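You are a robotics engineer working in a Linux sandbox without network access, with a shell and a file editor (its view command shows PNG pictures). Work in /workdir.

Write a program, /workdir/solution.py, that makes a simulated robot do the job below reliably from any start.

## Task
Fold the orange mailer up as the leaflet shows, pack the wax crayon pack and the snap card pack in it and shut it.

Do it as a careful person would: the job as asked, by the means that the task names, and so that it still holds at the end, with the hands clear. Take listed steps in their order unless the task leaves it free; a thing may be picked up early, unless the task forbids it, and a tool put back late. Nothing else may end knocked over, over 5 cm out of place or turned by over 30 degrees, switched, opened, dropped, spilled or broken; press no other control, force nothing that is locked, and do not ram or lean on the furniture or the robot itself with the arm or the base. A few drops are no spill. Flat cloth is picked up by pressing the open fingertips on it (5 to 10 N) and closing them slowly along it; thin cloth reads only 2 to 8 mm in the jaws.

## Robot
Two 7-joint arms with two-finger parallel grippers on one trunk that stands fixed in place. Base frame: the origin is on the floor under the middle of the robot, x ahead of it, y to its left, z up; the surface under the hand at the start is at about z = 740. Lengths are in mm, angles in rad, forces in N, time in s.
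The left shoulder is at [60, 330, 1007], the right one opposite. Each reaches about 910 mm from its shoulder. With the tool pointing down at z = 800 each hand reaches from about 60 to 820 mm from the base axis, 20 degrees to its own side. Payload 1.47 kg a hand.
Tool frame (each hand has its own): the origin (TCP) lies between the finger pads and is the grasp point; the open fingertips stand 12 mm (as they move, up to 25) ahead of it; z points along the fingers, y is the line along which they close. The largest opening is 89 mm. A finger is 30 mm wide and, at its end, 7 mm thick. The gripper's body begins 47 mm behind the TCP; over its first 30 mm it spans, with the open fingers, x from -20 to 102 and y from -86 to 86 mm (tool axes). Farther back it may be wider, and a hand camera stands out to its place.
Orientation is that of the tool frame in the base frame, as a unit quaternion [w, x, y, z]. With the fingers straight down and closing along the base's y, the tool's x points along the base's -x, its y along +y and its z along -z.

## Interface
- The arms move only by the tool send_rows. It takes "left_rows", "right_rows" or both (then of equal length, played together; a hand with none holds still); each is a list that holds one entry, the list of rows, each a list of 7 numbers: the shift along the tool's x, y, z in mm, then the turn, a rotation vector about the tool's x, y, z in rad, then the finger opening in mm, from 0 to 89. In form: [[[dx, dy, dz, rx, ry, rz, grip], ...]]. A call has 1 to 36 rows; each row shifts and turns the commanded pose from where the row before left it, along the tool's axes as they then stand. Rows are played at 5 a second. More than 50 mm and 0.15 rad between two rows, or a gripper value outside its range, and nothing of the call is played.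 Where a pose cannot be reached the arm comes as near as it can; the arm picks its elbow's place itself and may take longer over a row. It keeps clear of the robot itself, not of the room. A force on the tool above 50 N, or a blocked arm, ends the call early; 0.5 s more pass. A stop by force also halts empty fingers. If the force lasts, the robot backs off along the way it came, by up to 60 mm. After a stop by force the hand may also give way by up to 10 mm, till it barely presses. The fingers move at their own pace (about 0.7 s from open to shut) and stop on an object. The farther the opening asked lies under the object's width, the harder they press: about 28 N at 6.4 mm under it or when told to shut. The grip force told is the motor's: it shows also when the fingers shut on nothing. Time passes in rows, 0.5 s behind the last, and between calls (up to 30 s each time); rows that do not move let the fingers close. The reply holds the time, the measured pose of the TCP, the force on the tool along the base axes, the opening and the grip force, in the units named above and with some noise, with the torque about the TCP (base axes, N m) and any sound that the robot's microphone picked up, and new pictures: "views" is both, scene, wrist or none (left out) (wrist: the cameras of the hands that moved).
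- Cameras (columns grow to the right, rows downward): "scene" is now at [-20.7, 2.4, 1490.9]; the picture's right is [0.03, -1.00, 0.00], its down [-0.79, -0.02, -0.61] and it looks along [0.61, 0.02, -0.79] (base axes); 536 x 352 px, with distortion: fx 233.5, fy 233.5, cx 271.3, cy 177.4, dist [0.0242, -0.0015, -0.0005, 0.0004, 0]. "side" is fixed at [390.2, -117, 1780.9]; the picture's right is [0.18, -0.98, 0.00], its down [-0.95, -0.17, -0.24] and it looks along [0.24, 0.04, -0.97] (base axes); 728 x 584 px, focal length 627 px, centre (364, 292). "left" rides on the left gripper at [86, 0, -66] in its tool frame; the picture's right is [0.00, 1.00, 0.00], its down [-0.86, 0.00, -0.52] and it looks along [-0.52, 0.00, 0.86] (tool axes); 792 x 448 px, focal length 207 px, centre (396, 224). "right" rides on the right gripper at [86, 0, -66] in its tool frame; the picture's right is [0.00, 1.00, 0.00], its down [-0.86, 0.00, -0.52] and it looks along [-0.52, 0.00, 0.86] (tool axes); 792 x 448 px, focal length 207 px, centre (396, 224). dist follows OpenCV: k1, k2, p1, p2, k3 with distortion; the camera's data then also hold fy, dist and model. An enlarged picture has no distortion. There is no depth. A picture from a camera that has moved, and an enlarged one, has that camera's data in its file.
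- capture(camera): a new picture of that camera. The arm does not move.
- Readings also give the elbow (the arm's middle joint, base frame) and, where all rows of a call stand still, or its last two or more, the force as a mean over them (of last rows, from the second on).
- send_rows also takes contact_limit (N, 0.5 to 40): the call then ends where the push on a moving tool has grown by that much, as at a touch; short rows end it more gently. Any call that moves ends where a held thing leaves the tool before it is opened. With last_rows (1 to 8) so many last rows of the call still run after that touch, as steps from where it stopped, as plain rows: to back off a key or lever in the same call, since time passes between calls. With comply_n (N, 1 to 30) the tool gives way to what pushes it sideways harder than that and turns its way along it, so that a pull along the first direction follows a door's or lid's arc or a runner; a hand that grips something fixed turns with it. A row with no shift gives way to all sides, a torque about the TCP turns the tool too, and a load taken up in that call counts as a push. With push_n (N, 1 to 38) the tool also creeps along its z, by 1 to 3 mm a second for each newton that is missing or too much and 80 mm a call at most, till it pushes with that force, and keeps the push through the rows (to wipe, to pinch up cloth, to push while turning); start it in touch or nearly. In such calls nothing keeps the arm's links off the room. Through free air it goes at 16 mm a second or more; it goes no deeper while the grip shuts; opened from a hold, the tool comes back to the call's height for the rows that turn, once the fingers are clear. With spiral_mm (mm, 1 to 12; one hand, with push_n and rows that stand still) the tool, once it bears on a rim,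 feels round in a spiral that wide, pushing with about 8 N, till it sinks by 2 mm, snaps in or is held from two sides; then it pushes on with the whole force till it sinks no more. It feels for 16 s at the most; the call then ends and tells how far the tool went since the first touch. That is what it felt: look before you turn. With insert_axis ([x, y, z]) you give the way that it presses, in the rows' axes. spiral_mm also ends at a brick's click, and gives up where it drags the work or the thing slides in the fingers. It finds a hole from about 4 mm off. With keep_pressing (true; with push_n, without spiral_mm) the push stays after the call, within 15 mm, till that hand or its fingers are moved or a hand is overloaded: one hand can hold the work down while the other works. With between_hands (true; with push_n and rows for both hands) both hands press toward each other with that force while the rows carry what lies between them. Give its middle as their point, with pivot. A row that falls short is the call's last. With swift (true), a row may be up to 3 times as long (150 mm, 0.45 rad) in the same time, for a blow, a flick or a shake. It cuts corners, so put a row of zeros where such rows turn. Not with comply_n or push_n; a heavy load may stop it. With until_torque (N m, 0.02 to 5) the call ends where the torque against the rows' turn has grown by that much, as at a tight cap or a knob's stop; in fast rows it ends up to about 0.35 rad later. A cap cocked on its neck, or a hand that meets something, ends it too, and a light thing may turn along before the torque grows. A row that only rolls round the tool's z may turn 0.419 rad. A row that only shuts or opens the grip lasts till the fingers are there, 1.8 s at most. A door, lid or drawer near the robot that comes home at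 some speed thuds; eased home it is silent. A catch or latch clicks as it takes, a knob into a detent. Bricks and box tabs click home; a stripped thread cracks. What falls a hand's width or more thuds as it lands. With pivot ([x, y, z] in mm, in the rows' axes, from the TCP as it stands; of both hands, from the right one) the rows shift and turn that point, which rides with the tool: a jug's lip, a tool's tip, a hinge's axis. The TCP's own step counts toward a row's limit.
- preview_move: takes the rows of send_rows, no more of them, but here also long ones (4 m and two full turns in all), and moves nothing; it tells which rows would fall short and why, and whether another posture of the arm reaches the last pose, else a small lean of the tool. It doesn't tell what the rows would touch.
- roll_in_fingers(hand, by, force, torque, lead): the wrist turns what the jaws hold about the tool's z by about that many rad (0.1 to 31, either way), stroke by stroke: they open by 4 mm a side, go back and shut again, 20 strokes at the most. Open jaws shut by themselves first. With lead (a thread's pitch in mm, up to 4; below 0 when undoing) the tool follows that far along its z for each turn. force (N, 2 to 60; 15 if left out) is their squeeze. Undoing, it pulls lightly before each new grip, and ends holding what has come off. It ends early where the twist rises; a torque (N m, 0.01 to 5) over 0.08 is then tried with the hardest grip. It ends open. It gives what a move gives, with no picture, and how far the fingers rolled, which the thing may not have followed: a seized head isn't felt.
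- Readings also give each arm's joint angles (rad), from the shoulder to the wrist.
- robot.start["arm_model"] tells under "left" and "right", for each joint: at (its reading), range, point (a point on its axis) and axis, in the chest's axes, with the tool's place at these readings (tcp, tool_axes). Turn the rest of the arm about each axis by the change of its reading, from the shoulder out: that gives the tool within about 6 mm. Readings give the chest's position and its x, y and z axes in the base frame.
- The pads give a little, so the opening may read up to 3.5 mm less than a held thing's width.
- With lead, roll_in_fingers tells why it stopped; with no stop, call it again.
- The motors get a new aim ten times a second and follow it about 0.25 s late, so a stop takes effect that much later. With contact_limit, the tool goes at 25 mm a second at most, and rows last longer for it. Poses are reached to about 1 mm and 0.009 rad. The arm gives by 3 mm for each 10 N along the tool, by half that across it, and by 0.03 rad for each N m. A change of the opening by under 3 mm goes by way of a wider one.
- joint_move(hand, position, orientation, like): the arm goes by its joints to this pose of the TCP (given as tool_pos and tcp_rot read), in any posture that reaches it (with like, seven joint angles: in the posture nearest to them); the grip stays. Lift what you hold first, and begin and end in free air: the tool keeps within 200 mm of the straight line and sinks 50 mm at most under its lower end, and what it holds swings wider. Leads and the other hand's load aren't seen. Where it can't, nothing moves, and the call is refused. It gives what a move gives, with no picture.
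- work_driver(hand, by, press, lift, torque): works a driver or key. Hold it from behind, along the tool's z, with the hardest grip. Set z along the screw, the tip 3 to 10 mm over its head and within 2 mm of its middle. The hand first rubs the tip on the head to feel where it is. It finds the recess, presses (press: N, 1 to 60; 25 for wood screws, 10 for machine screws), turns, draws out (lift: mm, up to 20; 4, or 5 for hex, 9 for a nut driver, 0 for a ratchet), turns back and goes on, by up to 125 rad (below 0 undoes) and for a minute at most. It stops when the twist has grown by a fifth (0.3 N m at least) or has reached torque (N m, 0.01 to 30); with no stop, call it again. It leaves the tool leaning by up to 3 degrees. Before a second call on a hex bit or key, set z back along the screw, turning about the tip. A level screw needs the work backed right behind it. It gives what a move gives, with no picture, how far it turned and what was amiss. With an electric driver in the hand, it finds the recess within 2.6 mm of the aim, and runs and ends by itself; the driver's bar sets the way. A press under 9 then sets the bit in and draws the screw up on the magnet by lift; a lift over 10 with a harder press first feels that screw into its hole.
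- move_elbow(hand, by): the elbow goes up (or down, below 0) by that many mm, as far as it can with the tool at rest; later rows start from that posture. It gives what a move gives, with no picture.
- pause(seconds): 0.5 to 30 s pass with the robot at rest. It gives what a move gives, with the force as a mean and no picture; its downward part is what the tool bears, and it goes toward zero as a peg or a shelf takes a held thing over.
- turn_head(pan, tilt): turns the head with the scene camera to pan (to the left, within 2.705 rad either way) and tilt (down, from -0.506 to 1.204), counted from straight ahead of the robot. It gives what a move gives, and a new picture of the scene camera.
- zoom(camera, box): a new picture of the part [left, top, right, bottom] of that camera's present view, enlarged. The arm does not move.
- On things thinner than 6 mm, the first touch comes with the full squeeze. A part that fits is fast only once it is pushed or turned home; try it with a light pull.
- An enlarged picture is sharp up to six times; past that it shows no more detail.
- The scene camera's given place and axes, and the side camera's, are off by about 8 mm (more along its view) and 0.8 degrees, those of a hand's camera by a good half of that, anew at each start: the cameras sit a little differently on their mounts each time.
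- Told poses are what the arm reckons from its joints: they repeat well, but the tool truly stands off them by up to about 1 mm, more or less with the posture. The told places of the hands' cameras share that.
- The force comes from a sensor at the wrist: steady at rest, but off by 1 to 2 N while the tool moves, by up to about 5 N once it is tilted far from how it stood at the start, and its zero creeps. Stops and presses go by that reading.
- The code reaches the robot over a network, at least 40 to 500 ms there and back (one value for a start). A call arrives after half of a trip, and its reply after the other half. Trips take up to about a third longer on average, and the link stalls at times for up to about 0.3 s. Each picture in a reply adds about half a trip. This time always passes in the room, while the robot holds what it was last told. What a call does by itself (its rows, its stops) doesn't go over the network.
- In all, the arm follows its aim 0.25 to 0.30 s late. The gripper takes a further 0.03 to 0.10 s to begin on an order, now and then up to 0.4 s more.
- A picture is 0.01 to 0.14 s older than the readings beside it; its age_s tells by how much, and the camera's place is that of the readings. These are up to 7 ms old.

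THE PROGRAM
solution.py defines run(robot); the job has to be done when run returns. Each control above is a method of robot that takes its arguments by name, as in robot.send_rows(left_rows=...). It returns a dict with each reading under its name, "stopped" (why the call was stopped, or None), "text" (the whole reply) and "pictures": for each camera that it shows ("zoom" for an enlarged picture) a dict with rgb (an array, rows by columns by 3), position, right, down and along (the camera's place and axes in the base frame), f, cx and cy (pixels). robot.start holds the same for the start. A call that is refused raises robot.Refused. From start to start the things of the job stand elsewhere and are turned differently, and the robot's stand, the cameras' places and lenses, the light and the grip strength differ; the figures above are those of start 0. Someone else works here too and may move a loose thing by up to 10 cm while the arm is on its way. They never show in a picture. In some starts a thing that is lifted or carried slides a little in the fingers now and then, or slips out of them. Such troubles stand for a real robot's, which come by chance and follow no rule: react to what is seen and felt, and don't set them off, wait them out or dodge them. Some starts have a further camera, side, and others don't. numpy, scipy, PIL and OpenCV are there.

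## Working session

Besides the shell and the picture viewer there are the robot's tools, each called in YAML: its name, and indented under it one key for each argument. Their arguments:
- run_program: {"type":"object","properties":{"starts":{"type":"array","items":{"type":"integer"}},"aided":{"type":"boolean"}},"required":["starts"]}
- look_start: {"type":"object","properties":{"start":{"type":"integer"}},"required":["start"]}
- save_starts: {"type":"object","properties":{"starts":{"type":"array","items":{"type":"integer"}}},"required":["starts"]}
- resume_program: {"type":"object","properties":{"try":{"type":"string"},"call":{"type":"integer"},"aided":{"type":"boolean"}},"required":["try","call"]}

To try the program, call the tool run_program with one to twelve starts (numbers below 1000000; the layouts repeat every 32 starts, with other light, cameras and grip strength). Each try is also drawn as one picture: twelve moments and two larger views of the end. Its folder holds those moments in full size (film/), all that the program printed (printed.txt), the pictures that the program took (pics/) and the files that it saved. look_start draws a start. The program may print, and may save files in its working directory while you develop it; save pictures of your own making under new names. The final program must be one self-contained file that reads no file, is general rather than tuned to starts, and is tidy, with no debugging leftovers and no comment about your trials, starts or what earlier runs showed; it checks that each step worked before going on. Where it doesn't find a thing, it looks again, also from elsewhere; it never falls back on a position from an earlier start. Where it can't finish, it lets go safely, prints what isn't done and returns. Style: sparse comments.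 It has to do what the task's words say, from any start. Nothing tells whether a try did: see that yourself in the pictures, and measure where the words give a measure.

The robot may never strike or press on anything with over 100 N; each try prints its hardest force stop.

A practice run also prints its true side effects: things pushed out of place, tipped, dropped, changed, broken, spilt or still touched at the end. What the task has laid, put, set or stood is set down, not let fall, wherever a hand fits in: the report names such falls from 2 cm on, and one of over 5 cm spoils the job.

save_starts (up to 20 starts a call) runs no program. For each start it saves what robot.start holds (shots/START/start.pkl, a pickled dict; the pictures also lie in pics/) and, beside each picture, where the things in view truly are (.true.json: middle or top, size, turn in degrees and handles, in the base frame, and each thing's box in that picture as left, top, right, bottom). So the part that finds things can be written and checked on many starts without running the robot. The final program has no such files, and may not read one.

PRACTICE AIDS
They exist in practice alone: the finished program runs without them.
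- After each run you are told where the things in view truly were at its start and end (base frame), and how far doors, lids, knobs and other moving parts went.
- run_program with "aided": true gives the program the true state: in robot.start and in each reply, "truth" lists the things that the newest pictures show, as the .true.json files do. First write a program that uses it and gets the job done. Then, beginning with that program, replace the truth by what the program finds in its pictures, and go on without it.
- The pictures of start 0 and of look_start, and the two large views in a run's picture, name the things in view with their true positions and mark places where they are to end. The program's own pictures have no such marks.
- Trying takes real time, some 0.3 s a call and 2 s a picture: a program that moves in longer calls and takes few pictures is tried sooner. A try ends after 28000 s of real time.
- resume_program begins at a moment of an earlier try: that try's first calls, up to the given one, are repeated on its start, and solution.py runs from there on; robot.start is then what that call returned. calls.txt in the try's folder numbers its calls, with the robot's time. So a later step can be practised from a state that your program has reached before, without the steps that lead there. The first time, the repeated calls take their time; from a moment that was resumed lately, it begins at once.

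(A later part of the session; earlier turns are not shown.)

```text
truly, parts that move: orange mailer right lid wing turns from 90 (shut) to 0 (open) degrees: 0 at the start, -0.5 to 92.4 on the way, 89 at the end; orange mailer tuck flap turns from 90 (shut) to 0 (open) degrees: -0 at the start, -0.1 to 122.1 on the way, 87.6 at the end; orange mailer lid turns from 90 (shut) to 0 (open) degrees: -0 at the start, -94.4 to 92 on the way, 92 at the end; orange mailer right back ear turns from 90 (shut) to 0 (open) degrees: -0 at the start, -72.6 to 153.3 on the way, 89.5 at the end; orange mailer back wall turns from 90 (shut) to 0 (open) degrees: -0 at the start, -0 to 159.3 on the way, 90.4 at the end; orange mailer left lid wing turns from 90 (shut) to 0 (open) degrees: 0 at the start, 0 to 93.5 on the way, 89 at the end; orange mailer right outer wall turns from 90 (shut) to 0 (open) degrees: -0 at the start, -0.7 to 90.4 on the way, 89.6 at the end; orange mailer right wall top turns from 90 (shut) to 0 (open) degrees: 0 at the start, 0 to 99.2 on the way, 86.7 at the end
The mailer is folded, packed and shut.

start 1049: the program ran to its end; ended at 648 s after 333 calls; force stops 0; side effects: none; picture: runs/075_start1049/film.png
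truly, at the start (base frame, mm): orange mailer middle [545.0, 34.0, 741.0], turned -88.0 degrees; wax crayon pack middle [612.0, 443.0, 749.0], turned 1.0 degrees; orange mailer inside top [549.0, 34.0, 743.0], turned -88.0 degrees; snap card pack middle [604.0, -292.0, 749.0], turned -69.0 degrees; orange mailer left inner wall middle [537.0, 228.0, 741.0], turned to 0.0 degrees (shut 90.0, open 0.0); orange mailer left wall top middle [538.0, 193.0, 741.0], turned to 0.0 degrees (shut 90.0, open 0.0); orange mailer left front ear middle [454.0, 145.0, 741.0], turned to -0.0 degrees (shut 90.0, open 0.0); orange mailer left outer wall middle [540.0, 159.0, 741.0], turned to -0.0 degrees (shut 90.0, open 0.0); orange mailer left back ear middle [627.0, 152.0, 741.0], turned to 0.0 degrees (shut 90.0, open 0.0); orange mailer front wall middle [457.0, 30.0, 741.0], turned to 0.0 degrees (shut 90.0, open 0.0); orange mailer right front ear middle [463.0, -85.0, 741.0], turned to -0.0 degrees (shut 90.0, open 0.0); orange mailer back wall middle [633.0, 37.0, 741.0], turned to -0.0 degrees (shut 90.0, open 0.0); orange mailer left lid wing middle [715.0, 146.0, 741.0], turned to 0.0 degrees (shut 90.0, open 0.0); orange mailer right outer wall middle [550.0, -91.0, 741.0], turned to -0.0 degrees (shut 90.0, open 0.0); orange mailer right wall top middle [552.0, -126.0, 741.0], turned to 0.0 degrees (shut 90.0, open 0.0); orange mailer right inner wall middle [553.0, -160.0, 741.0], turned to 0.0 degrees (shut 90.0, open 0.0)
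truly, at the end (base frame, mm): orange mailer middle [484.0, 2.0, 741.0], turned -89.0 degrees; wax crayon pack middle [481.0, 1.0, 771.0], turned -88.0 degrees; orange mailer inside top [488.0, 2.0, 743.0], turned -89.0 degrees; snap card pack middle [481.0, 1.0, 752.0], turned 2.0 degrees; orange mailer left wall top middle [482.0, 92.0, 804.0], turned to 90.7 degrees (shut 90.0, open 0.0); orange mailer right wall top middle [486.0, -88.0, 804.0], turned to 91.2 degrees (shut 90.0, open 0.0); orange mailer left outer wall middle [482.0, 95.0, 773.0], turned to 89.6 degrees (shut 90.0, open 0.0); orange mailer left back ear middle [513.0, 93.0, 771.0], turned to 89.5 degrees (shut 90.0, open 0.0); orange mailer right outer wall middle [487.0, -92.0, 773.0], turned to 89.6 degrees (shut 90.0, open 0.0); orange mailer left lid wing middle [483.0, 84.0, 779.0], turned to 89.0 degrees (shut 90.0, open 0.0); orange mailer left inner wall middle [482.0, 88.0, 773.0], turned to 88.7 degrees (shut 90.0, open 0.0); orange mailer right back ear middle [517.0, -87.0, 771.0], turned to 89.5 degrees (shut 90.0, open 0.0); orange mailer right lid wing middle [487.0, -80.0, 779.0], turned to 89.0 degrees (shut 90.0, open 0.0); orange mailer right inner wall middle [486.0, -84.0, 773.0], turned to 88.2 degrees (shut 90.0, open 0.0); orange mailer left front ear middle [450.0, 91.0, 772.0], turned to 89.5 degrees (shut 90.0, open 0.0); orange mailer right front ear middle [455.0, -89.0, 772.0], turned to 89.5 degrees (shut 90.0, open 0.0)
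truly, parts that move: orange mailer left inner wall turns from 90 (shut) to 0 (open) degrees: 0 at the start, 0 to 108.9 on the way, 88.7 at the end; orange mailer left wall top turns from 90 (shut) to 0 (open) degrees: 0 at the start, 0 to 99.2 on the way, 90.7 at the end; orange mailer left front ear turns from 90 (shut) to 0 (open) degrees: -0 at the start, -51 to 160 on the way, 89.5 at the end; orange mailer left outer wall turns from 90 (shut) to 0 (open) degrees: -0 at the start, -0.4 to 90.4 on the way, 89.6 at the end; orange mailer left back ear turns from 90 (shut) to 0 (open) degrees: 0 at the start, -73.3 to 155 on the way, 89.5 at the end; orange mailer front wall turns from 90 (shut) to 0 (open) degrees: 0 at the start, 0 to 152.8 on the way, 89.1 at the end; orange mailer right front ear turns from 90 (shut) to 0 (open) degrees: -0 at the start, -51 to 159.2 on the way, 89.5 at the end; orange mailer back wall turns from 90 (shut) to 0 (open) degrees: -0 at the start, -0 to 159.5 on the way, 91.2 at the end
The mailer is folded, packed and shut.

start 1050: the program ran to its end; ended at 576 s after 334 calls; force stops 0; side effects: none; picture: runs/075_start1050/film.png
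truly, at the start (base frame, mm): orange mailer middle [491.0, 80.0, 741.0], turned -58.0 degrees; wax crayon pack middle [495.0, 385.0, 749.0], turned -74.0 degrees; orange mailer inside top [494.0, 82.0, 743.0], turned -58.0 degrees; snap card pack middle [568.0, -270.0, 749.0], turned 39.0 degrees; orange mailer left wall top middle [406.0, 216.0, 741.0], turned to 0.0 degrees (shut 90.0, open 0.0); orange mailer left outer wall middle [425.0, 186.0, 741.0], turned to -0.0 degrees (shut 90.0, open 0.0); orange mailer left inner wall middle [388.0, 245.0, 741.0], turned to 0.0 degrees (shut 90.0, open 0.0); orange mailer right front ear middle [479.0, -63.0, 741.0], turned to -0.0 degrees (shut 90.0, open 0.0); orange mailer front wall middle [417.0, 34.0, 741.0], turned to 0.0 degrees (shut 90.0, open 0.0); orange mailer left back ear middle [504.0, 224.0, 741.0], turned to 0.0 degrees (shut 90.0, open 0.0); orange mailer left front ear middle [357.0, 132.0, 741.0], turned to -0.0 degrees (shut 90.0, open 0.0); orange mailer right outer wall middle [557.0, -26.0, 741.0], turned to -0.0 degrees (shut 90.0, open 0.0); orange mailer right wall top middle [576.0, -55.0, 741.0], turned to 0.0 degrees (shut 90.0, open 0.0); orange mailer left lid wing middle [583.0, 262.0, 741.0], turned to 0.0 degrees (shut 90.0, open 0.0); orange mailer back wall middle [566.0, 127.0, 741.0], turned to -0.0 degrees (shut 90.0, open 0.0); orange mailer right inner wall middle [594.0, -84.0, 741.0], turned to 0.0 degrees (shut 90.0, open 0.0)
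truly, at the end (base frame, mm): orange mailer middle [486.0, 1.0, 741.0], turned -89.0 degrees; wax crayon pack middle [484.0, 1.0, 771.0], turned -89.0 degrees; orange mailer inside top [490.0, 1.0, 743.0], turned -89.0 degrees; snap card pack middle [485.0, 0.0, 752.0], turned 0.0 degrees; orange mailer left wall top middle [484.0, 91.0, 804.0], turned to 92.4 degrees (shut 90.0, open 0.0); orange mailer right wall top middle [488.0, -89.0, 804.0], turned to 92.5 degrees (shut 90.0, open 0.0); orange mailer left outer wall middle [483.0, 95.0, 773.0], turned to 89.6 degrees (shut 90.0, open 0.0); orange mailer left back ear middle [514.0, 92.0, 771.0], turned to 89.5 degrees (shut 90.0, open 0.0); orange mailer right outer wall middle [488.0, -92.0, 773.0], turned to 89.6 degrees (shut 90.0, open 0.0); orange mailer left lid wing middle [485.0, 84.0, 779.0], turned to 89.0 degrees (shut 90.0, open 0.0); orange mailer left inner wall middle [484.0, 87.0, 773.0], turned to 86.9 degrees (shut 90.0, open 0.0); orange mailer right back ear middle [519.0, -88.0, 771.0], turned to 89.5 degrees (shut 90.0, open 0.0); orange mailer right lid wing middle [489.0, -81.0, 779.0], turned to 89.0 degrees (shut 90.0, open 0.0); orange mailer right inner wall middle [488.0, -85.0, 773.0], turned to 86.8 degrees (shut 90.0, open 0.0); orange mailer left front ear middle [452.0, 90.0, 772.0], turned to 89.5 degrees (shut 90.0, open 0.0); orange mailer lid middle [486.0, 1.0, 802.0], turned to 91.1 degrees (shut 90.0, open 0.0)
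truly, parts that move: orange mailer left wall top turns from 90 (shut) to 0 (open) degrees: 0 at the start, 0 to 99.2 on the way, 92.4 at the end; orange mailer left outer wall turns from 90 (shut) to 0 (open) degrees: -0 at the start, -0.3 to 90.4 on the way, 89.6 at the end; orange mailer left inner wall turns from 90 (shut) to 0 (open) degrees: 0 at the start, 0 to 108.5 on the way, 86.9 at the end; orange mailer right front ear turns from 90 (shut) to 0 (open) degrees: -0 at the start, -49.9 to 158.5 on the way, 89.5 at the end; orange mailer front wall turns from 90 (shut) to 0 (open) degrees: 0 at the start, 0 to 152.4 on the way, 89.1 at the end; orange mailer left back ear turns from 90 (shut) to 0 (open) degrees: 0 at the start, -73.3 to 154.1 on the way, 89.5 at the end; orange mailer left front ear turns from 90 (shut) to 0 (open) degrees: -0 at the start, -49.9 to 160.2 on the way, 89.5 at the end; orange mailer right outer wall turns from 90 (shut) to 0 (open) degrees: -0 at the start, -0 to 90.4 on the way, 89.6 at the end
The mailer is folded, packed and shut.

start 1051: the program ran to its end; ended at 681 s after 335 calls; force stops 0; side effects: none; picture: runs/075_start1051/film.png
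truly, at the start (base frame, mm): orange mailer middle [555.0, 50.0, 741.0], turned -58.0 degrees; wax crayon pack middle [566.0, 298.0, 749.0], turned -73.0 degrees; orange mailer inside top [559.0, 53.0, 743.0], turned -58.0 degrees; snap card pack middle [678.0, -399.0, 749.0], turned -20.0 degrees; orange mailer left wall top middle [472.0, 186.0, 741.0], turned to 0.0 degrees (shut 90.0, open 0.0); orange mailer left front ear middle [421.0, 103.0, 741.0], turned to -0.0 degrees (shut 90.0, open 0.0); orange mailer left outer wall middle [490.0, 157.0, 741.0], turned to -0.0 degrees (shut 90.0, open 0.0); orange mailer left inner wall middle [454.0, 216.0, 741.0], turned to 0.0 degrees (shut 90.0, open 0.0); orange mailer left back ear middle [569.0, 194.0, 741.0], turned to 0.0 degrees (shut 90.0, open 0.0); orange mailer right front ear middle [542.0, -93.0, 741.0], turned to -0.0 degrees (shut 90.0, open 0.0); orange mailer front wall middle [481.0, 4.0, 741.0], turned to 0.0 degrees (shut 90.0, open 0.0); orange mailer back wall middle [631.0, 97.0, 741.0], turned to -0.0 degrees (shut 90.0, open 0.0); orange mailer right outer wall middle [621.0, -56.0, 741.0], turned to -0.0 degrees (shut 90.0, open 0.0); orange mailer left lid wing middle [649.0, 232.0, 741.0], turned to 0.0 degrees (shut 90.0, open 0.0); orange mailer right wall top middle [639.0, -86.0, 741.0], turned to 0.0 degrees (shut 90.0, open 0.0); orange mailer right inner wall middle [657.0, -115.0, 741.0], turned to 0.0 degrees (shut 90.0, open 0.0)
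truly, at the end (base frame, mm): orange mailer middle [480.0, 1.0, 741.0], turned -88.0 degrees; wax crayon pack middle [476.0, 1.0, 771.0], turned -88.0 degrees; snap card pack middle [477.0, 0.0, 752.0], turned 2.0 degrees; orange mailer left wall top middle [478.0, 92.0, 804.0], turned to 92.8 degrees (shut 90.0, open 0.0); orange mailer right wall top middle [483.0, -89.0, 805.0], turned to 88.6 degrees (shut 90.0, open 0.0); orange mailer left outer wall middle [478.0, 95.0, 773.0], turned to 89.6 degrees (shut 90.0, open 0.0); orange mailer right outer wall middle [483.0, -92.0, 773.0], turned to 89.6 degrees (shut 90.0, open 0.0); orange mailer left back ear middle [509.0, 92.0, 771.0], turned to 89.5 degrees (shut 90.0, open 0.0); orange mailer left lid wing middle [479.0, 84.0, 779.0], turned to 89.0 degrees (shut 90.0, open 0.0); orange mailer right back ear middle [514.0, -88.0, 771.0], turned to 89.5 degrees (shut 90.0, open 0.0); orange mailer right lid wing middle [484.0, -81.0, 779.0], turned to 89.0 degrees (shut 90.0, open 0.0); orange mailer left inner wall middle [478.0, 88.0, 773.0], turned to 86.6 degrees (shut 90.0, open 0.0); orange mailer right inner wall middle [483.0, -85.0, 774.0], turned to 90.8 degrees (shut 90.0, open 0.0); orange mailer left front ear middle [446.0, 91.0, 772.0], turned to 89.5 degrees (shut 90.0, open 0.0); orange mailer lid middle [481.0, 1.0, 802.0], turned to 91.5 degrees (shut 90.0, open 0.0); orange mailer back wall middle [536.0, 3.0, 773.0], turned to 90.7 degrees (shut 90.0, open 0.0)
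truly, parts that move: orange mailer left wall top turns from 90 (shut) to 0 (open) degrees: 0 at the start, 0 to 99.1 on the way, 92.8 at the end; orange mailer left front ear turns from 90 (shut) to 0 (open) degrees: -0 at the start, -46.1 to 160.7 on the way, 89.5 at the end; orange mailer left outer wall turns from 90 (shut) to 0 (open) degrees: -0 at the start, -0.5 to 90.4 on the way, 89.6 at the end; orange mailer left inner wall turns from 90 (shut) to 0 (open) degrees: 0 at the start, 0 to 108.5 on the way, 86.6 at the end; orange mailer left back ear turns from 90 (shut) to 0 (open) degrees: 0 at the start, -73 to 152.4 on the way, 89.5 at the end; orange mailer right front ear turns from 90 (shut) to 0 (open) degrees: -0 at the start, -46.1 to 160.3 on the way, 89.5 at the end; orange mailer front wall turns from 90 (shut) to 0 (open) degrees: 0 at the start, 0 to 151.4 on the way, 89.7 at the end; orange mailer back wall turns from 90 (shut) to 0 (open) degrees: -0 at the start, -0 to 159.4 on the way, 90.7 at the end
The mailer is folded, packed and shut.

start 1052: the program ran to its end; ended at 594 s after 353 calls; force stops 0; side effects: none; picture: runs/075_start1052/film.png
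truly, at the start (base frame, mm): orange mailer middle [453.0, -1.0, 741.0], turned -122.0 degrees; wax crayon pack middle [401.0, 269.0, 749.0], turned 178.0 degrees; orange mailer inside top [456.0, -3.0, 743.0], turned -122.0 degrees; snap card pack middle [641.0, -267.0, 749.0], turned 90.0 degrees; orange mailer right lid wing middle [544.0, -184.0, 741.0], turned to 0.0 degrees (shut 90.0, open 0.0); orange mailer right back ear middle [465.0, -145.0, 741.0], turned to 0.0 degrees (shut 90.0, open 0.0); orange mailer left front ear middle [441.0, 142.0, 741.0], turned to -0.0 degrees (shut 90.0, open 0.0); orange mailer lid middle [600.0, -95.0, 741.0], turned to -0.0 degrees (shut 90.0, open 0.0); orange mailer tuck flap middle [670.0, -139.0, 741.0], turned to -0.0 degrees (shut 90.0, open 0.0); orange mailer left outer wall middle [520.0, 104.0, 741.0], turned to -0.0 degrees (shut 90.0, open 0.0); orange mailer left wall top middle [539.0, 134.0, 741.0], turned to 0.0 degrees (shut 90.0, open 0.0); orange mailer left inner wall middle [557.0, 163.0, 741.0], turned to 0.0 degrees (shut 90.0, open 0.0); orange mailer back wall middle [527.0, -48.0, 741.0], turned to -0.0 degrees (shut 90.0, open 0.0); orange mailer right wall top middle [367.0, -136.0, 741.0], turned to 0.0 degrees (shut 90.0, open 0.0); orange mailer right outer wall middle [386.0, -107.0, 741.0], turned to -0.0 degrees (shut 90.0, open 0.0); orange mailer right inner wall middle [349.0, -165.0, 741.0], turned to 0.0 degrees (shut 90.0, open 0.0)
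truly, at the end (base frame, mm): orange mailer middle [485.0, 0.0, 741.0], turned -88.0 degrees; wax crayon pack middle [485.0, 1.0, 771.0], turned 92.0 degrees; orange mailer inside top [489.0, 0.0, 743.0], turned -88.0 degrees; snap card pack middle [485.0, -3.0, 752.0], turned 2.0 degrees; orange mailer right wall top middle [488.0, -90.0, 804.0], turned to 90.9 degrees (shut 90.0, open 0.0); orange mailer left wall top middle [482.0, 90.0, 804.0], turned to 93.3 degrees (shut 90.0, open 0.0); orange mailer left outer wall middle [482.0, 93.0, 773.0], turned to 89.6 degrees (shut 90.0, open 0.0); orange mailer right outer wall middle [488.0, -94.0, 773.0], turned to 89.6 degrees (shut 90.0, open 0.0); orange mailer left back ear middle [513.0, 91.0, 771.0], turned to 89.5 degrees (shut 90.0, open 0.0); orange mailer right back ear middle [519.0, -89.0, 771.0], turned to 89.5 degrees (shut 90.0, open 0.0); orange mailer left lid wing middle [483.0, 82.0, 779.0], turned to 89.0 degrees (shut 90.0, open 0.0); orange mailer right lid wing middle [489.0, -83.0, 779.0], turned to 89.0 degrees (shut 90.0, open 0.0); orange mailer right inner wall middle [488.0, -87.0, 773.0], turned to 88.5 degrees (shut 90.0, open 0.0); orange mailer left inner wall middle [482.0, 86.0, 773.0], turned to 86.1 degrees (shut 90.0, open 0.0); orange mailer right front ear middle [456.0, -91.0, 772.0], turned to 89.5 degrees (shut 90.0, open 0.0); orange mailer left front ear middle [450.0, 89.0, 772.0], turned to 89.5 degrees (shut 90.0, open 0.0)
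truly, parts that move: orange mailer right lid wing turns from 90 (shut) to 0 (open) degrees: 0 at the start, -0.2 to 94.3 on the way, 89 at the end; orange mailer right back ear turns from 90 (shut) to 0 (open) degrees: 0 at the start, -73.2 to 155.3 on the way, 89.5 at the end; orange mailer left front ear turns from 90 (shut) to 0 (open) degrees: -0 at the start, -54.1 to 160.6 on the way, 89.5 at the end; orange mailer lid turns from 90 (shut) to 0 (open) degrees: -0 at the start, -94.6 to 91.5 on the way, 91.5 at the end; orange mailer tuck flap turns from 90 (shut) to 0 (open) degrees: -0 at the start, -0.1 to 123.3 on the way, 88.1 at the end; orange mailer left outer wall turns from 90 (shut) to 0 (open) degrees: -0 at the start, -0 to 90.4 on the way, 89.6 at the end; orange mailer left wall top turns from 90 (shut) to 0 (open) degrees: 0 at the start, 0 to 99.4 on the way, 93.3 at the end; orange mailer left inner wall turns from 90 (shut) to 0 (open) degrees: 0 at the start, 0 to 108.7 on the way, 86.1 at the end
The mailer is folded, packed and shut.

start 1053: the program ran to its end; ended at 628 s after 345 calls; force stops 0; side effects: none; picture: runs/075_start1053/film.png
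truly, at the start (base frame, mm): orange mailer middle [601.0, 84.0, 741.0], turned 116.0 degrees; wax crayon pack middle [588.0, 369.0, 749.0], turned 12.0 degrees; orange mailer inside top [597.0, 83.0, 743.0], turned 116.0 degrees; snap card pack middle [537.0, -213.0, 749.0], turned 2.0 degrees; orange mailer left lid wing middle [490.0, -87.0, 741.0], turned to 0.0 degrees (shut 90.0, open 0.0); orange mailer tuck flap middle [370.0, -28.0, 741.0], turned to -0.0 degrees (shut 90.0, open 0.0); orange mailer lid middle [444.0, 8.0, 741.0], turned to -0.0 degrees (shut 90.0, open 0.0); orange mailer left back ear middle [573.0, -57.0, 741.0], turned to 0.0 degrees (shut 90.0, open 0.0); orange mailer back wall middle [522.0, 46.0, 741.0], turned to -0.0 degrees (shut 90.0, open 0.0); orange mailer right lid wing middle [398.0, 102.0, 741.0], turned to 0.0 degrees (shut 90.0, open 0.0); orange mailer left outer wall middle [656.0, -28.0, 741.0], turned to -0.0 degrees (shut 90.0, open 0.0); orange mailer left wall top middle [671.0, -59.0, 741.0], turned to 0.0 degrees (shut 90.0, open 0.0); orange mailer left inner wall middle [686.0, -90.0, 741.0], turned to 0.0 degrees (shut 90.0, open 0.0); orange mailer right back ear middle [473.0, 150.0, 741.0], turned to 0.0 degrees (shut 90.0, open 0.0); orange mailer right inner wall middle [516.0, 259.0, 741.0], turned to 0.0 degrees (shut 90.0, open 0.0); orange mailer right wall top middle [531.0, 228.0, 741.0], turned to 0.0 degrees (shut 90.0, open 0.0)
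truly, at the end (base frame, mm): orange mailer middle [484.0, 2.0, 741.0], turned -89.0 degrees; wax crayon pack middle [482.0, 3.0, 771.0], turned -89.0 degrees; orange mailer inside top [488.0, 2.0, 743.0], turned -89.0 degrees; snap card pack middle [487.0, 2.0, 752.0], turned 1.0 degrees; orange mailer left wall top middle [482.0, 92.0, 804.0], turned to 92.8 degrees (shut 90.0, open 0.0); orange mailer right wall top middle [486.0, -88.0, 804.0], turned to 93.4 degrees (shut 90.0, open 0.0); orange mailer left outer wall middle [482.0, 95.0, 773.0], turned to 89.6 degrees (shut 90.0, open 0.0); orange mailer left back ear middle [513.0, 92.0, 771.0], turned to 89.5 degrees (shut 90.0, open 0.0); orange mailer left lid wing middle [483.0, 84.0, 779.0], turned to 89.0 degrees (shut 90.0, open 0.0); orange mailer right outer wall middle [486.0, -92.0, 773.0], turned to 89.6 degrees (shut 90.0, open 0.0); orange mailer left inner wall middle [482.0, 88.0, 773.0], turned to 86.6 degrees (shut 90.0, open 0.0); orange mailer right back ear middle [517.0, -88.0, 771.0], turned to 89.5 degrees (shut 90.0, open 0.0); orange mailer right lid wing middle [487.0, -81.0, 779.0], turned to 89.0 degrees (shut 90.0, open 0.0); orange mailer right inner wall middle [486.0, -85.0, 773.0], turned to 85.9 degrees (shut 90.0, open 0.0); orange mailer left front ear middle [450.0, 91.0, 772.0], turned to 89.5 degrees (shut 90.0, open 0.0); orange mailer right front ear middle [454.0, -89.0, 772.0], turned to 89.5 degrees (shut 90.0, open 0.0)
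truly, parts that move: orange mailer left lid wing turns from 90 (shut) to 0 (open) degrees: 0 at the start, -0.6 to 92.3 on the way, 89 at the end; orange mailer tuck flap turns from 90 (shut) to 0 (open) degrees: -0 at the start, -0 to 123.8 on the way, 88.4 at the end; orange mailer lid turns from 90 (shut) to 0 (open) degrees: -0 at the start, -94.6 to 91.2 on the way, 91.2 at the end; orange mailer left back ear turns from 90 (shut) to 0 (open) degrees: 0 at the start, -74.7 to 152.8 on the way, 89.5 at the end; orange mailer back wall turns from 90 (shut) to 0 (open) degrees: -0 at the start, -0.1 to 160 on the way, 91.2 at the end; orange mailer right lid wing turns from 90 (shut) to 0 (open) degrees: 0 at the start, -0.1 to 93.2 on the way, 89 at the end; orange mailer left outer wall turns from 90 (shut) to 0 (open) degrees: -0 at the start, -0 to 90.4 on the way, 89.6 at the end; orange mailer left wall top turns from 90 (shut) to 0 (open) degrees: 0 at the start, 0 to 99.2 on the way, 92.8 at the end
The mailer is folded, packed and shut.

start 1054: the program ran to its end; ended at 609 s after 352 calls; force stops 0; side effects: none; picture: runs/075_start1054/film.png
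truly, at the start (base frame, mm): orange mailer middle [510.0, -43.0, 741.0], turned -72.0 degrees; wax crayon pack middle [491.0, 311.0, 749.0], turned -16.0 degrees; orange mailer inside top [514.0, -42.0, 743.0], turned -72.0 degrees; snap card pack middle [477.0, -407.0, 749.0], turned 92.0 degrees; orange mailer left inner wall middle [451.0, 141.0, 741.0], turned to 0.0 degrees (shut 90.0, open 0.0); orange mailer left wall top middle [461.0, 109.0, 741.0], turned to 0.0 degrees (shut 90.0, open 0.0); orange mailer left outer wall middle [472.0, 76.0, 741.0], turned to -0.0 degrees (shut 90.0, open 0.0); orange mailer left back ear middle [558.0, 92.0, 741.0], turned to 0.0 degrees (shut 90.0, open 0.0); orange mailer right front ear middle [463.0, -179.0, 741.0], turned to -0.0 degrees (shut 90.0, open 0.0); orange mailer left front ear middle [392.0, 40.0, 741.0], turned to -0.0 degrees (shut 90.0, open 0.0); orange mailer left lid wing middle [644.0, 110.0, 741.0], turned to 0.0 degrees (shut 90.0, open 0.0); orange mailer front wall middle [427.0, -70.0, 741.0], turned to 0.0 degrees (shut 90.0, open 0.0); orange mailer right outer wall middle [548.0, -163.0, 741.0], turned to -0.0 degrees (shut 90.0, open 0.0); orange mailer back wall middle [594.0, -17.0, 741.0], turned to -0.0 degrees (shut 90.0, open 0.0); orange mailer right wall top middle [559.0, -196.0, 741.0], turned to 0.0 degrees (shut 90.0, open 0.0); orange mailer right inner wall middle [569.0, -228.0, 741.0], turned to 0.0 degrees (shut 90.0, open 0.0)
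truly, at the end (base frame, mm): orange mailer middle [484.0, 2.0, 741.0], turned -89.0 degrees; wax crayon pack middle [483.0, 2.0, 771.0], turned -89.0 degrees; orange mailer inside top [488.0, 2.0, 743.0], turned -89.0 degrees; snap card pack middle [484.0, 0.0, 752.0], turned -179.0 degrees; orange mailer left wall top middle [483.0, 92.0, 804.0], turned to 92.5 degrees (shut 90.0, open 0.0); orange mailer right wall top middle [485.0, -89.0, 805.0], turned to 89.5 degrees (shut 90.0, open 0.0); orange mailer left outer wall middle [483.0, 95.0, 773.0], turned to 89.6 degrees (shut 90.0, open 0.0); orange mailer right outer wall middle [486.0, -92.0, 773.0], turned to 89.6 degrees (shut 90.0, open 0.0); orange mailer left back ear middle [514.0, 92.0, 771.0], turned to 89.5 degrees (shut 90.0, open 0.0); orange mailer left lid wing middle [485.0, 84.0, 779.0], turned to 89.0 degrees (shut 90.0, open 0.0); orange mailer right back ear middle [516.0, -88.0, 771.0], turned to 89.5 degrees (shut 90.0, open 0.0); orange mailer right lid wing middle [486.0, -81.0, 779.0], turned to 89.0 degrees (shut 90.0, open 0.0); orange mailer left inner wall middle [483.0, 88.0, 773.0], turned to 86.9 degrees (shut 90.0, open 0.0); orange mailer right inner wall middle [485.0, -85.0, 774.0], turned to 89.8 degrees (shut 90.0, open 0.0); orange mailer left front ear middle [452.0, 91.0, 772.0], turned to 89.5 degrees (shut 90.0, open 0.0); orange mailer lid middle [485.0, 2.0, 803.0], turned to 91.1 degrees (shut 90.0, open 0.0)
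truly, parts that move: orange mailer left inner wall turns from 90 (shut) to 0 (open) degrees: 0 at the start, 0 to 108 on the way, 86.9 at the end; orange mailer left wall top turns from 90 (shut) to 0 (open) degrees: 0 at the start, 0 to 99.4 on the way, 92.5 at the end; orange mailer left outer wall turns from 90 (shut) to 0 (open) degrees: -0 at the start, -0.4 to 90.4 on the way, 89.6 at the end; orange mailer left back ear turns from 90 (shut) to 0 (open) degrees: 0 at the start, -71.4 to 153.7 on the way, 89.5 at the end; orange mailer right front ear turns from 90 (shut) to 0 (open) degrees: -0 at the start, -42.9 to 157.9 on the way, 89.5 at the end; orange mailer left front ear turns from 90 (shut) to 0 (open) degrees: -0 at the start, -42.9 to 159.1 on the way, 89.5 at the end; orange mailer left lid wing turns from 90 (shut) to 0 (open) degrees: 0 at the start, -0.4 to 92.2 on the way, 89 at the end; orange mailer front wall turns from 90 (shut) to 0 (open) degrees: 0 at the start, 0 to 150.6 on the way, 89.5 at the end
The mailer is folded, packed and shut.

start 1055: the program ran to its end; ended at 616 s after 332 calls; force stops 0; side effects: none; picture: runs/075_start1055/film.png
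truly, at the start (base frame, mm): orange mailer middle [604.0, 84.0, 741.0], turned -30.0 degrees; wax crayon pack middle [539.0, 412.0, 749.0], turned -1.0 degrees; orange mailer inside top [606.0, 87.0, 743.0], turned -30.0 degrees; snap card pack middle [514.0, -201.0, 749.0], turned 160.0 degrees; orange mailer front wall middle [560.0, 8.0, 741.0], turned to 0.0 degrees (shut 90.0, open 0.0); orange mailer left front ear middle [461.0, 67.0, 741.0], turned to -0.0 degrees (shut 90.0, open 0.0); orange mailer right front ear middle [660.0, -49.0, 741.0], turned to -0.0 degrees (shut 90.0, open 0.0); orange mailer left lid wing middle [602.0, 288.0, 741.0], turned to 0.0 degrees (shut 90.0, open 0.0); orange mailer left back ear middle [549.0, 217.0, 741.0], turned to 0.0 degrees (shut 90.0, open 0.0); orange mailer left outer wall middle [497.0, 147.0, 741.0], turned to -0.0 degrees (shut 90.0, open 0.0); orange mailer left wall top middle [466.0, 165.0, 741.0], turned to 0.0 degrees (shut 90.0, open 0.0); orange mailer left inner wall middle [437.0, 182.0, 741.0], turned to 0.0 degrees (shut 90.0, open 0.0); orange mailer right outer wall middle [712.0, 21.0, 741.0], turned to -0.0 degrees (shut 90.0, open 0.0); orange mailer lid middle [693.0, 235.0, 741.0], turned to -0.0 degrees (shut 90.0, open 0.0); orange mailer back wall middle [649.0, 160.0, 741.0], turned to -0.0 degrees (shut 90.0, open 0.0); orange mailer right wall top middle [742.0, 3.0, 741.0], turned to 0.0 degrees (shut 90.0, open 0.0)
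truly, at the end (base frame, mm): orange mailer middle [485.0, 2.0, 741.0], turned -89.0 degrees; wax crayon pack middle [479.0, 3.0, 771.0], turned -88.0 degrees; orange mailer inside top [489.0, 2.0, 743.0], turned -89.0 degrees; snap card pack middle [481.0, 1.0, 752.0], turned -179.0 degrees; orange mailer left wall top middle [483.0, 92.0, 805.0], turned to 89.7 degrees (shut 90.0, open 0.0); orange mailer right wall top middle [487.0, -88.0, 805.0], turned to 90.3 degrees (shut 90.0, open 0.0); orange mailer left outer wall middle [483.0, 95.0, 773.0], turned to 89.6 degrees (shut 90.0, open 0.0); orange mailer right outer wall middle [487.0, -92.0, 773.0], turned to 89.6 degrees (shut 90.0, open 0.0); orange mailer left back ear middle [514.0, 93.0, 771.0], turned to 89.5 degrees (shut 90.0, open 0.0); orange mailer left lid wing middle [484.0, 84.0, 779.0], turned to 89.0 degrees (shut 90.0, open 0.0); orange mailer left inner wall middle [483.0, 88.0, 774.0], turned to 89.7 degrees (shut 90.0, open 0.0); orange mailer right back ear middle [518.0, -88.0, 771.0], turned to 89.5 degrees (shut 90.0, open 0.0); orange mailer right lid wing middle [488.0, -81.0, 779.0], turned to 89.0 degrees (shut 90.0, open 0.0); orange mailer right inner wall middle [487.0, -85.0, 773.0], turned to 89.0 degrees (shut 90.0, open 0.0); orange mailer left front ear middle [451.0, 91.0, 772.0], turned to 89.5 degrees (shut 90.0, open 0.0); orange mailer right front ear middle [455.0, -89.0, 772.0], turned to 89.5 degrees (shut 90.0, open 0.0)
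truly, parts that move: orange mailer front wall turns from 90 (shut) to 0 (open) degrees: 0 at the start, 0 to 153.1 on the way, 89.1 at the end; orange mailer left front ear turns from 90 (shut) to 0 (open) degrees: -0 at the start, -52.1 to 160.5 on the way, 89.5 at the end; orange mailer right front ear turns from 90 (shut) to 0 (open) degrees: -0 at the start, -52.1 to 158.3 on the way, 89.5 at the end; orange mailer left lid wing turns from 90 (shut) to 0 (open) degrees: 0 at the start, 0 to 93.4 on the way, 89 at the end; orange mailer left back ear turns from 90 (shut) to 0 (open) degrees: 0 at the start, -72.5 to 153 on the way, 89.5 at the end; orange mailer left outer wall turns from 90 (shut) to 0 (open) degrees: -0 at the start, -0.4 to 90.4 on the way, 89.6 at the end; orange mailer left wall top turns from 90 (shut) to 0 (open) degrees: 0 at the start, 0 to 99.2 on the way, 89.7 at the end; orange mailer left inner wall turns from 90 (shut) to 0 (open) degrees: 0 at the start, 0 to 108.6 on the way, 89.7 at the end
The mailer is folded, packed and shut.
```

View /workdir/runs/075_start1046/film.png

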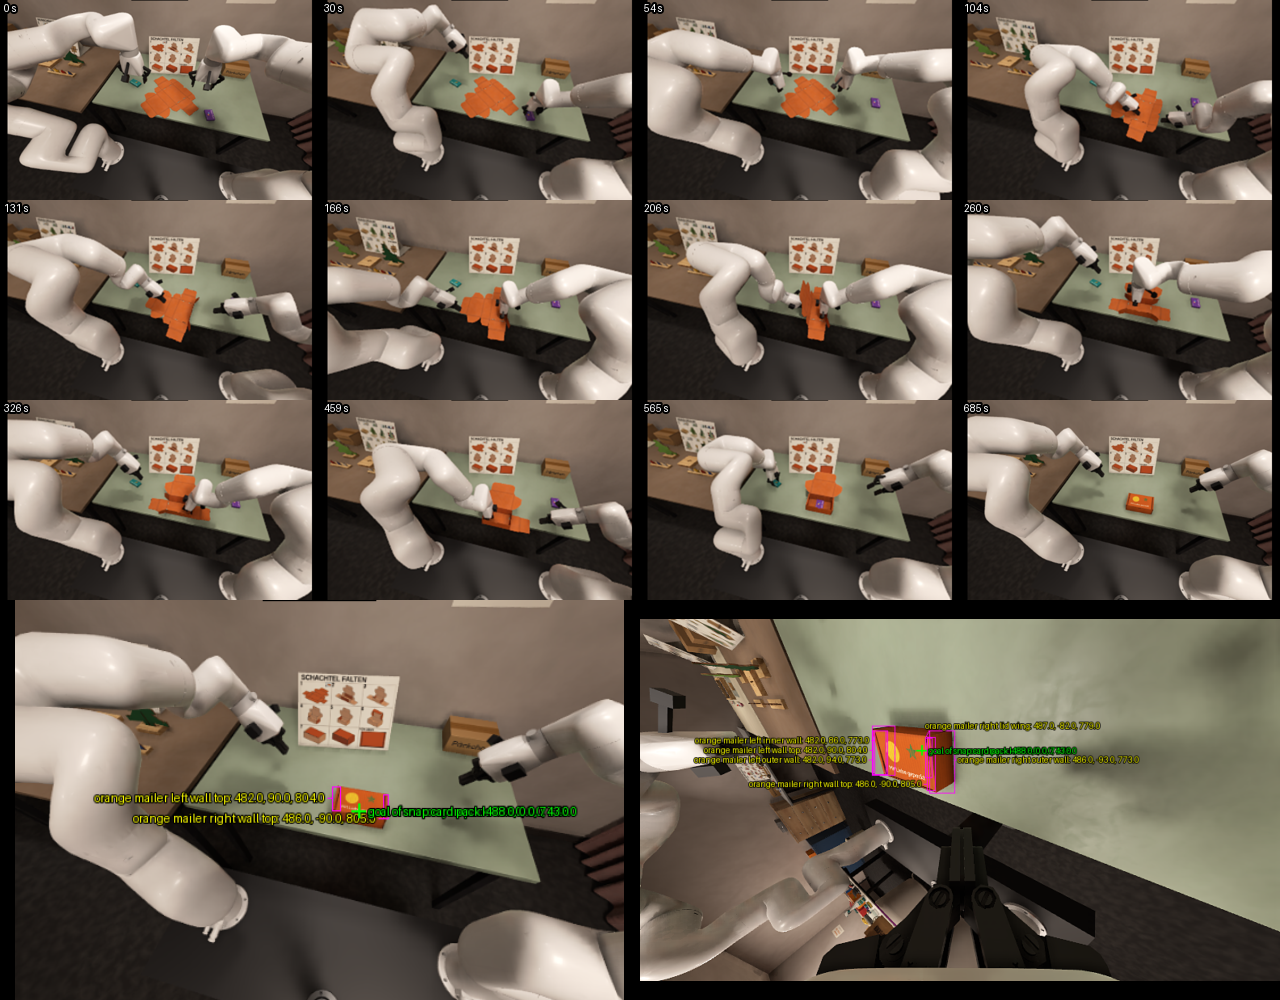

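```bash
cd /workdir && grep -n -i -E "force|stop" runs/075_start1046/calls.txt | cut -c1-260 | head -20; echo; head -c 1200 runs/075_start1046/calls.txt; echo; ls runs/075_start1046/pics | grep png | tr '\n' ' '; echo; ls dev; grep -n "back wall" solution.py
```

```text
1 1.8 s send_rows
2 2.1 s capture
3 2.8 s capture
4 5.1 s send_rows
5 5.5 s capture
6 6.0 s capture
7 9.4 s send_rows
8 13.5 s joint_move
9 17.4 s joint_move
10 17.7 s capture
11 18.3 s capture
12 24.7 s send_rows
13 26.9 s joint_move
14 27.9 s send_rows
15 28.3 s capture
16 30.1 s send_rows
17 30.4 s capture
18 33.0 s send_rows
19 35.0 s send_rows
20 38.0 s send_rows
21 39.7 s send_rows
22 41.0 s send_rows
23 42.5 s send_rows
24 43.6 s joint_move
25 45.4 s joint_move
26 45.7 s capture
27 46.2 s capture
28 48.9 s send_rows
29 51.1 s joint_move
30 54.1 s joint_move
31 55.6 s send_rows
32 55.9 s capture
33 56.4 s capture
34 59.5 s send_rows
35 61.1 s send_rows
36 78.7 s send_rows
37 80.3 s send_rows
38 82.6 s joint_move
39 85.3 s joint_move
40 85.6 s capture
41 86.2 s capture
42 88.4 s joint_move
43 91.4 s joint_move
44 92.7 s send_rows
45 93.0 s capture
46 96.7 s send_rows
47 97.8 s send_rows
48 98.9 s send_rows
49 104.0 s send_rows
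50 108.3 s send_rows
51 110.0 s send_rows
52 112.3 s pause
53 113.4 s send_rows
54 115.8 s pause
55 116.8 s send_rows
56 119.2 s pause
57 120.3 s send_rows
58 122.6 s pause
59 123.7 s send_rows
60 126.0 s pause
61 128.9 s send_rows
62 131.0 s send_rows
6
000_left.png 000_right.png 000_scene.png 000_side.png 002_left.png 003_right.png 006_left.png 007_right.png 012_left.png 013_right.png 018_right.png 021_right.png 032_left.png 033_right.png 040_left.png 041_right.png 051_left.png 052_right.png 057_left.png 083_left.png 084_right.png 089_right.png 098_left.png 099_right.png 105_right.png 115_left.png 116_right.png 122_right.png 148_left.png 149_right.png 154_right.png 163_left.png 164_right.png 169_left.png 187_left.png 188_right.png 191_right.png 209_left.png 210_right.png 215_right.png 223_left.png 224_right.png 229_right.png 253_left.png 254_right.png 257_left.png 279_left.png 280_right.png 284_right.png 293_left.png 294_right.png 298_right.png 300_right.png 303_right.png 305_left.png 306_right.png 308_right.png 318_left.png 319_right.png 323_left.png 325_left.png 328_left.png 331_right.png 332_left.png 334_left.png 343_left.png 344_right.png 349_left.png 350_right.png 392_left.png 393_right.png 
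cage.py
core.py
devtools.py
job.py
lid.py
old
packs.py
scene.py
sides.py
sight.py
util.py
walls.py
797:# Front and back walls
960:    """Sweeps the lid forward from behind, which brings the back wall upright."""
1198:    """The finger stands behind the back wall, and its knuckle bears on the lid."""
```

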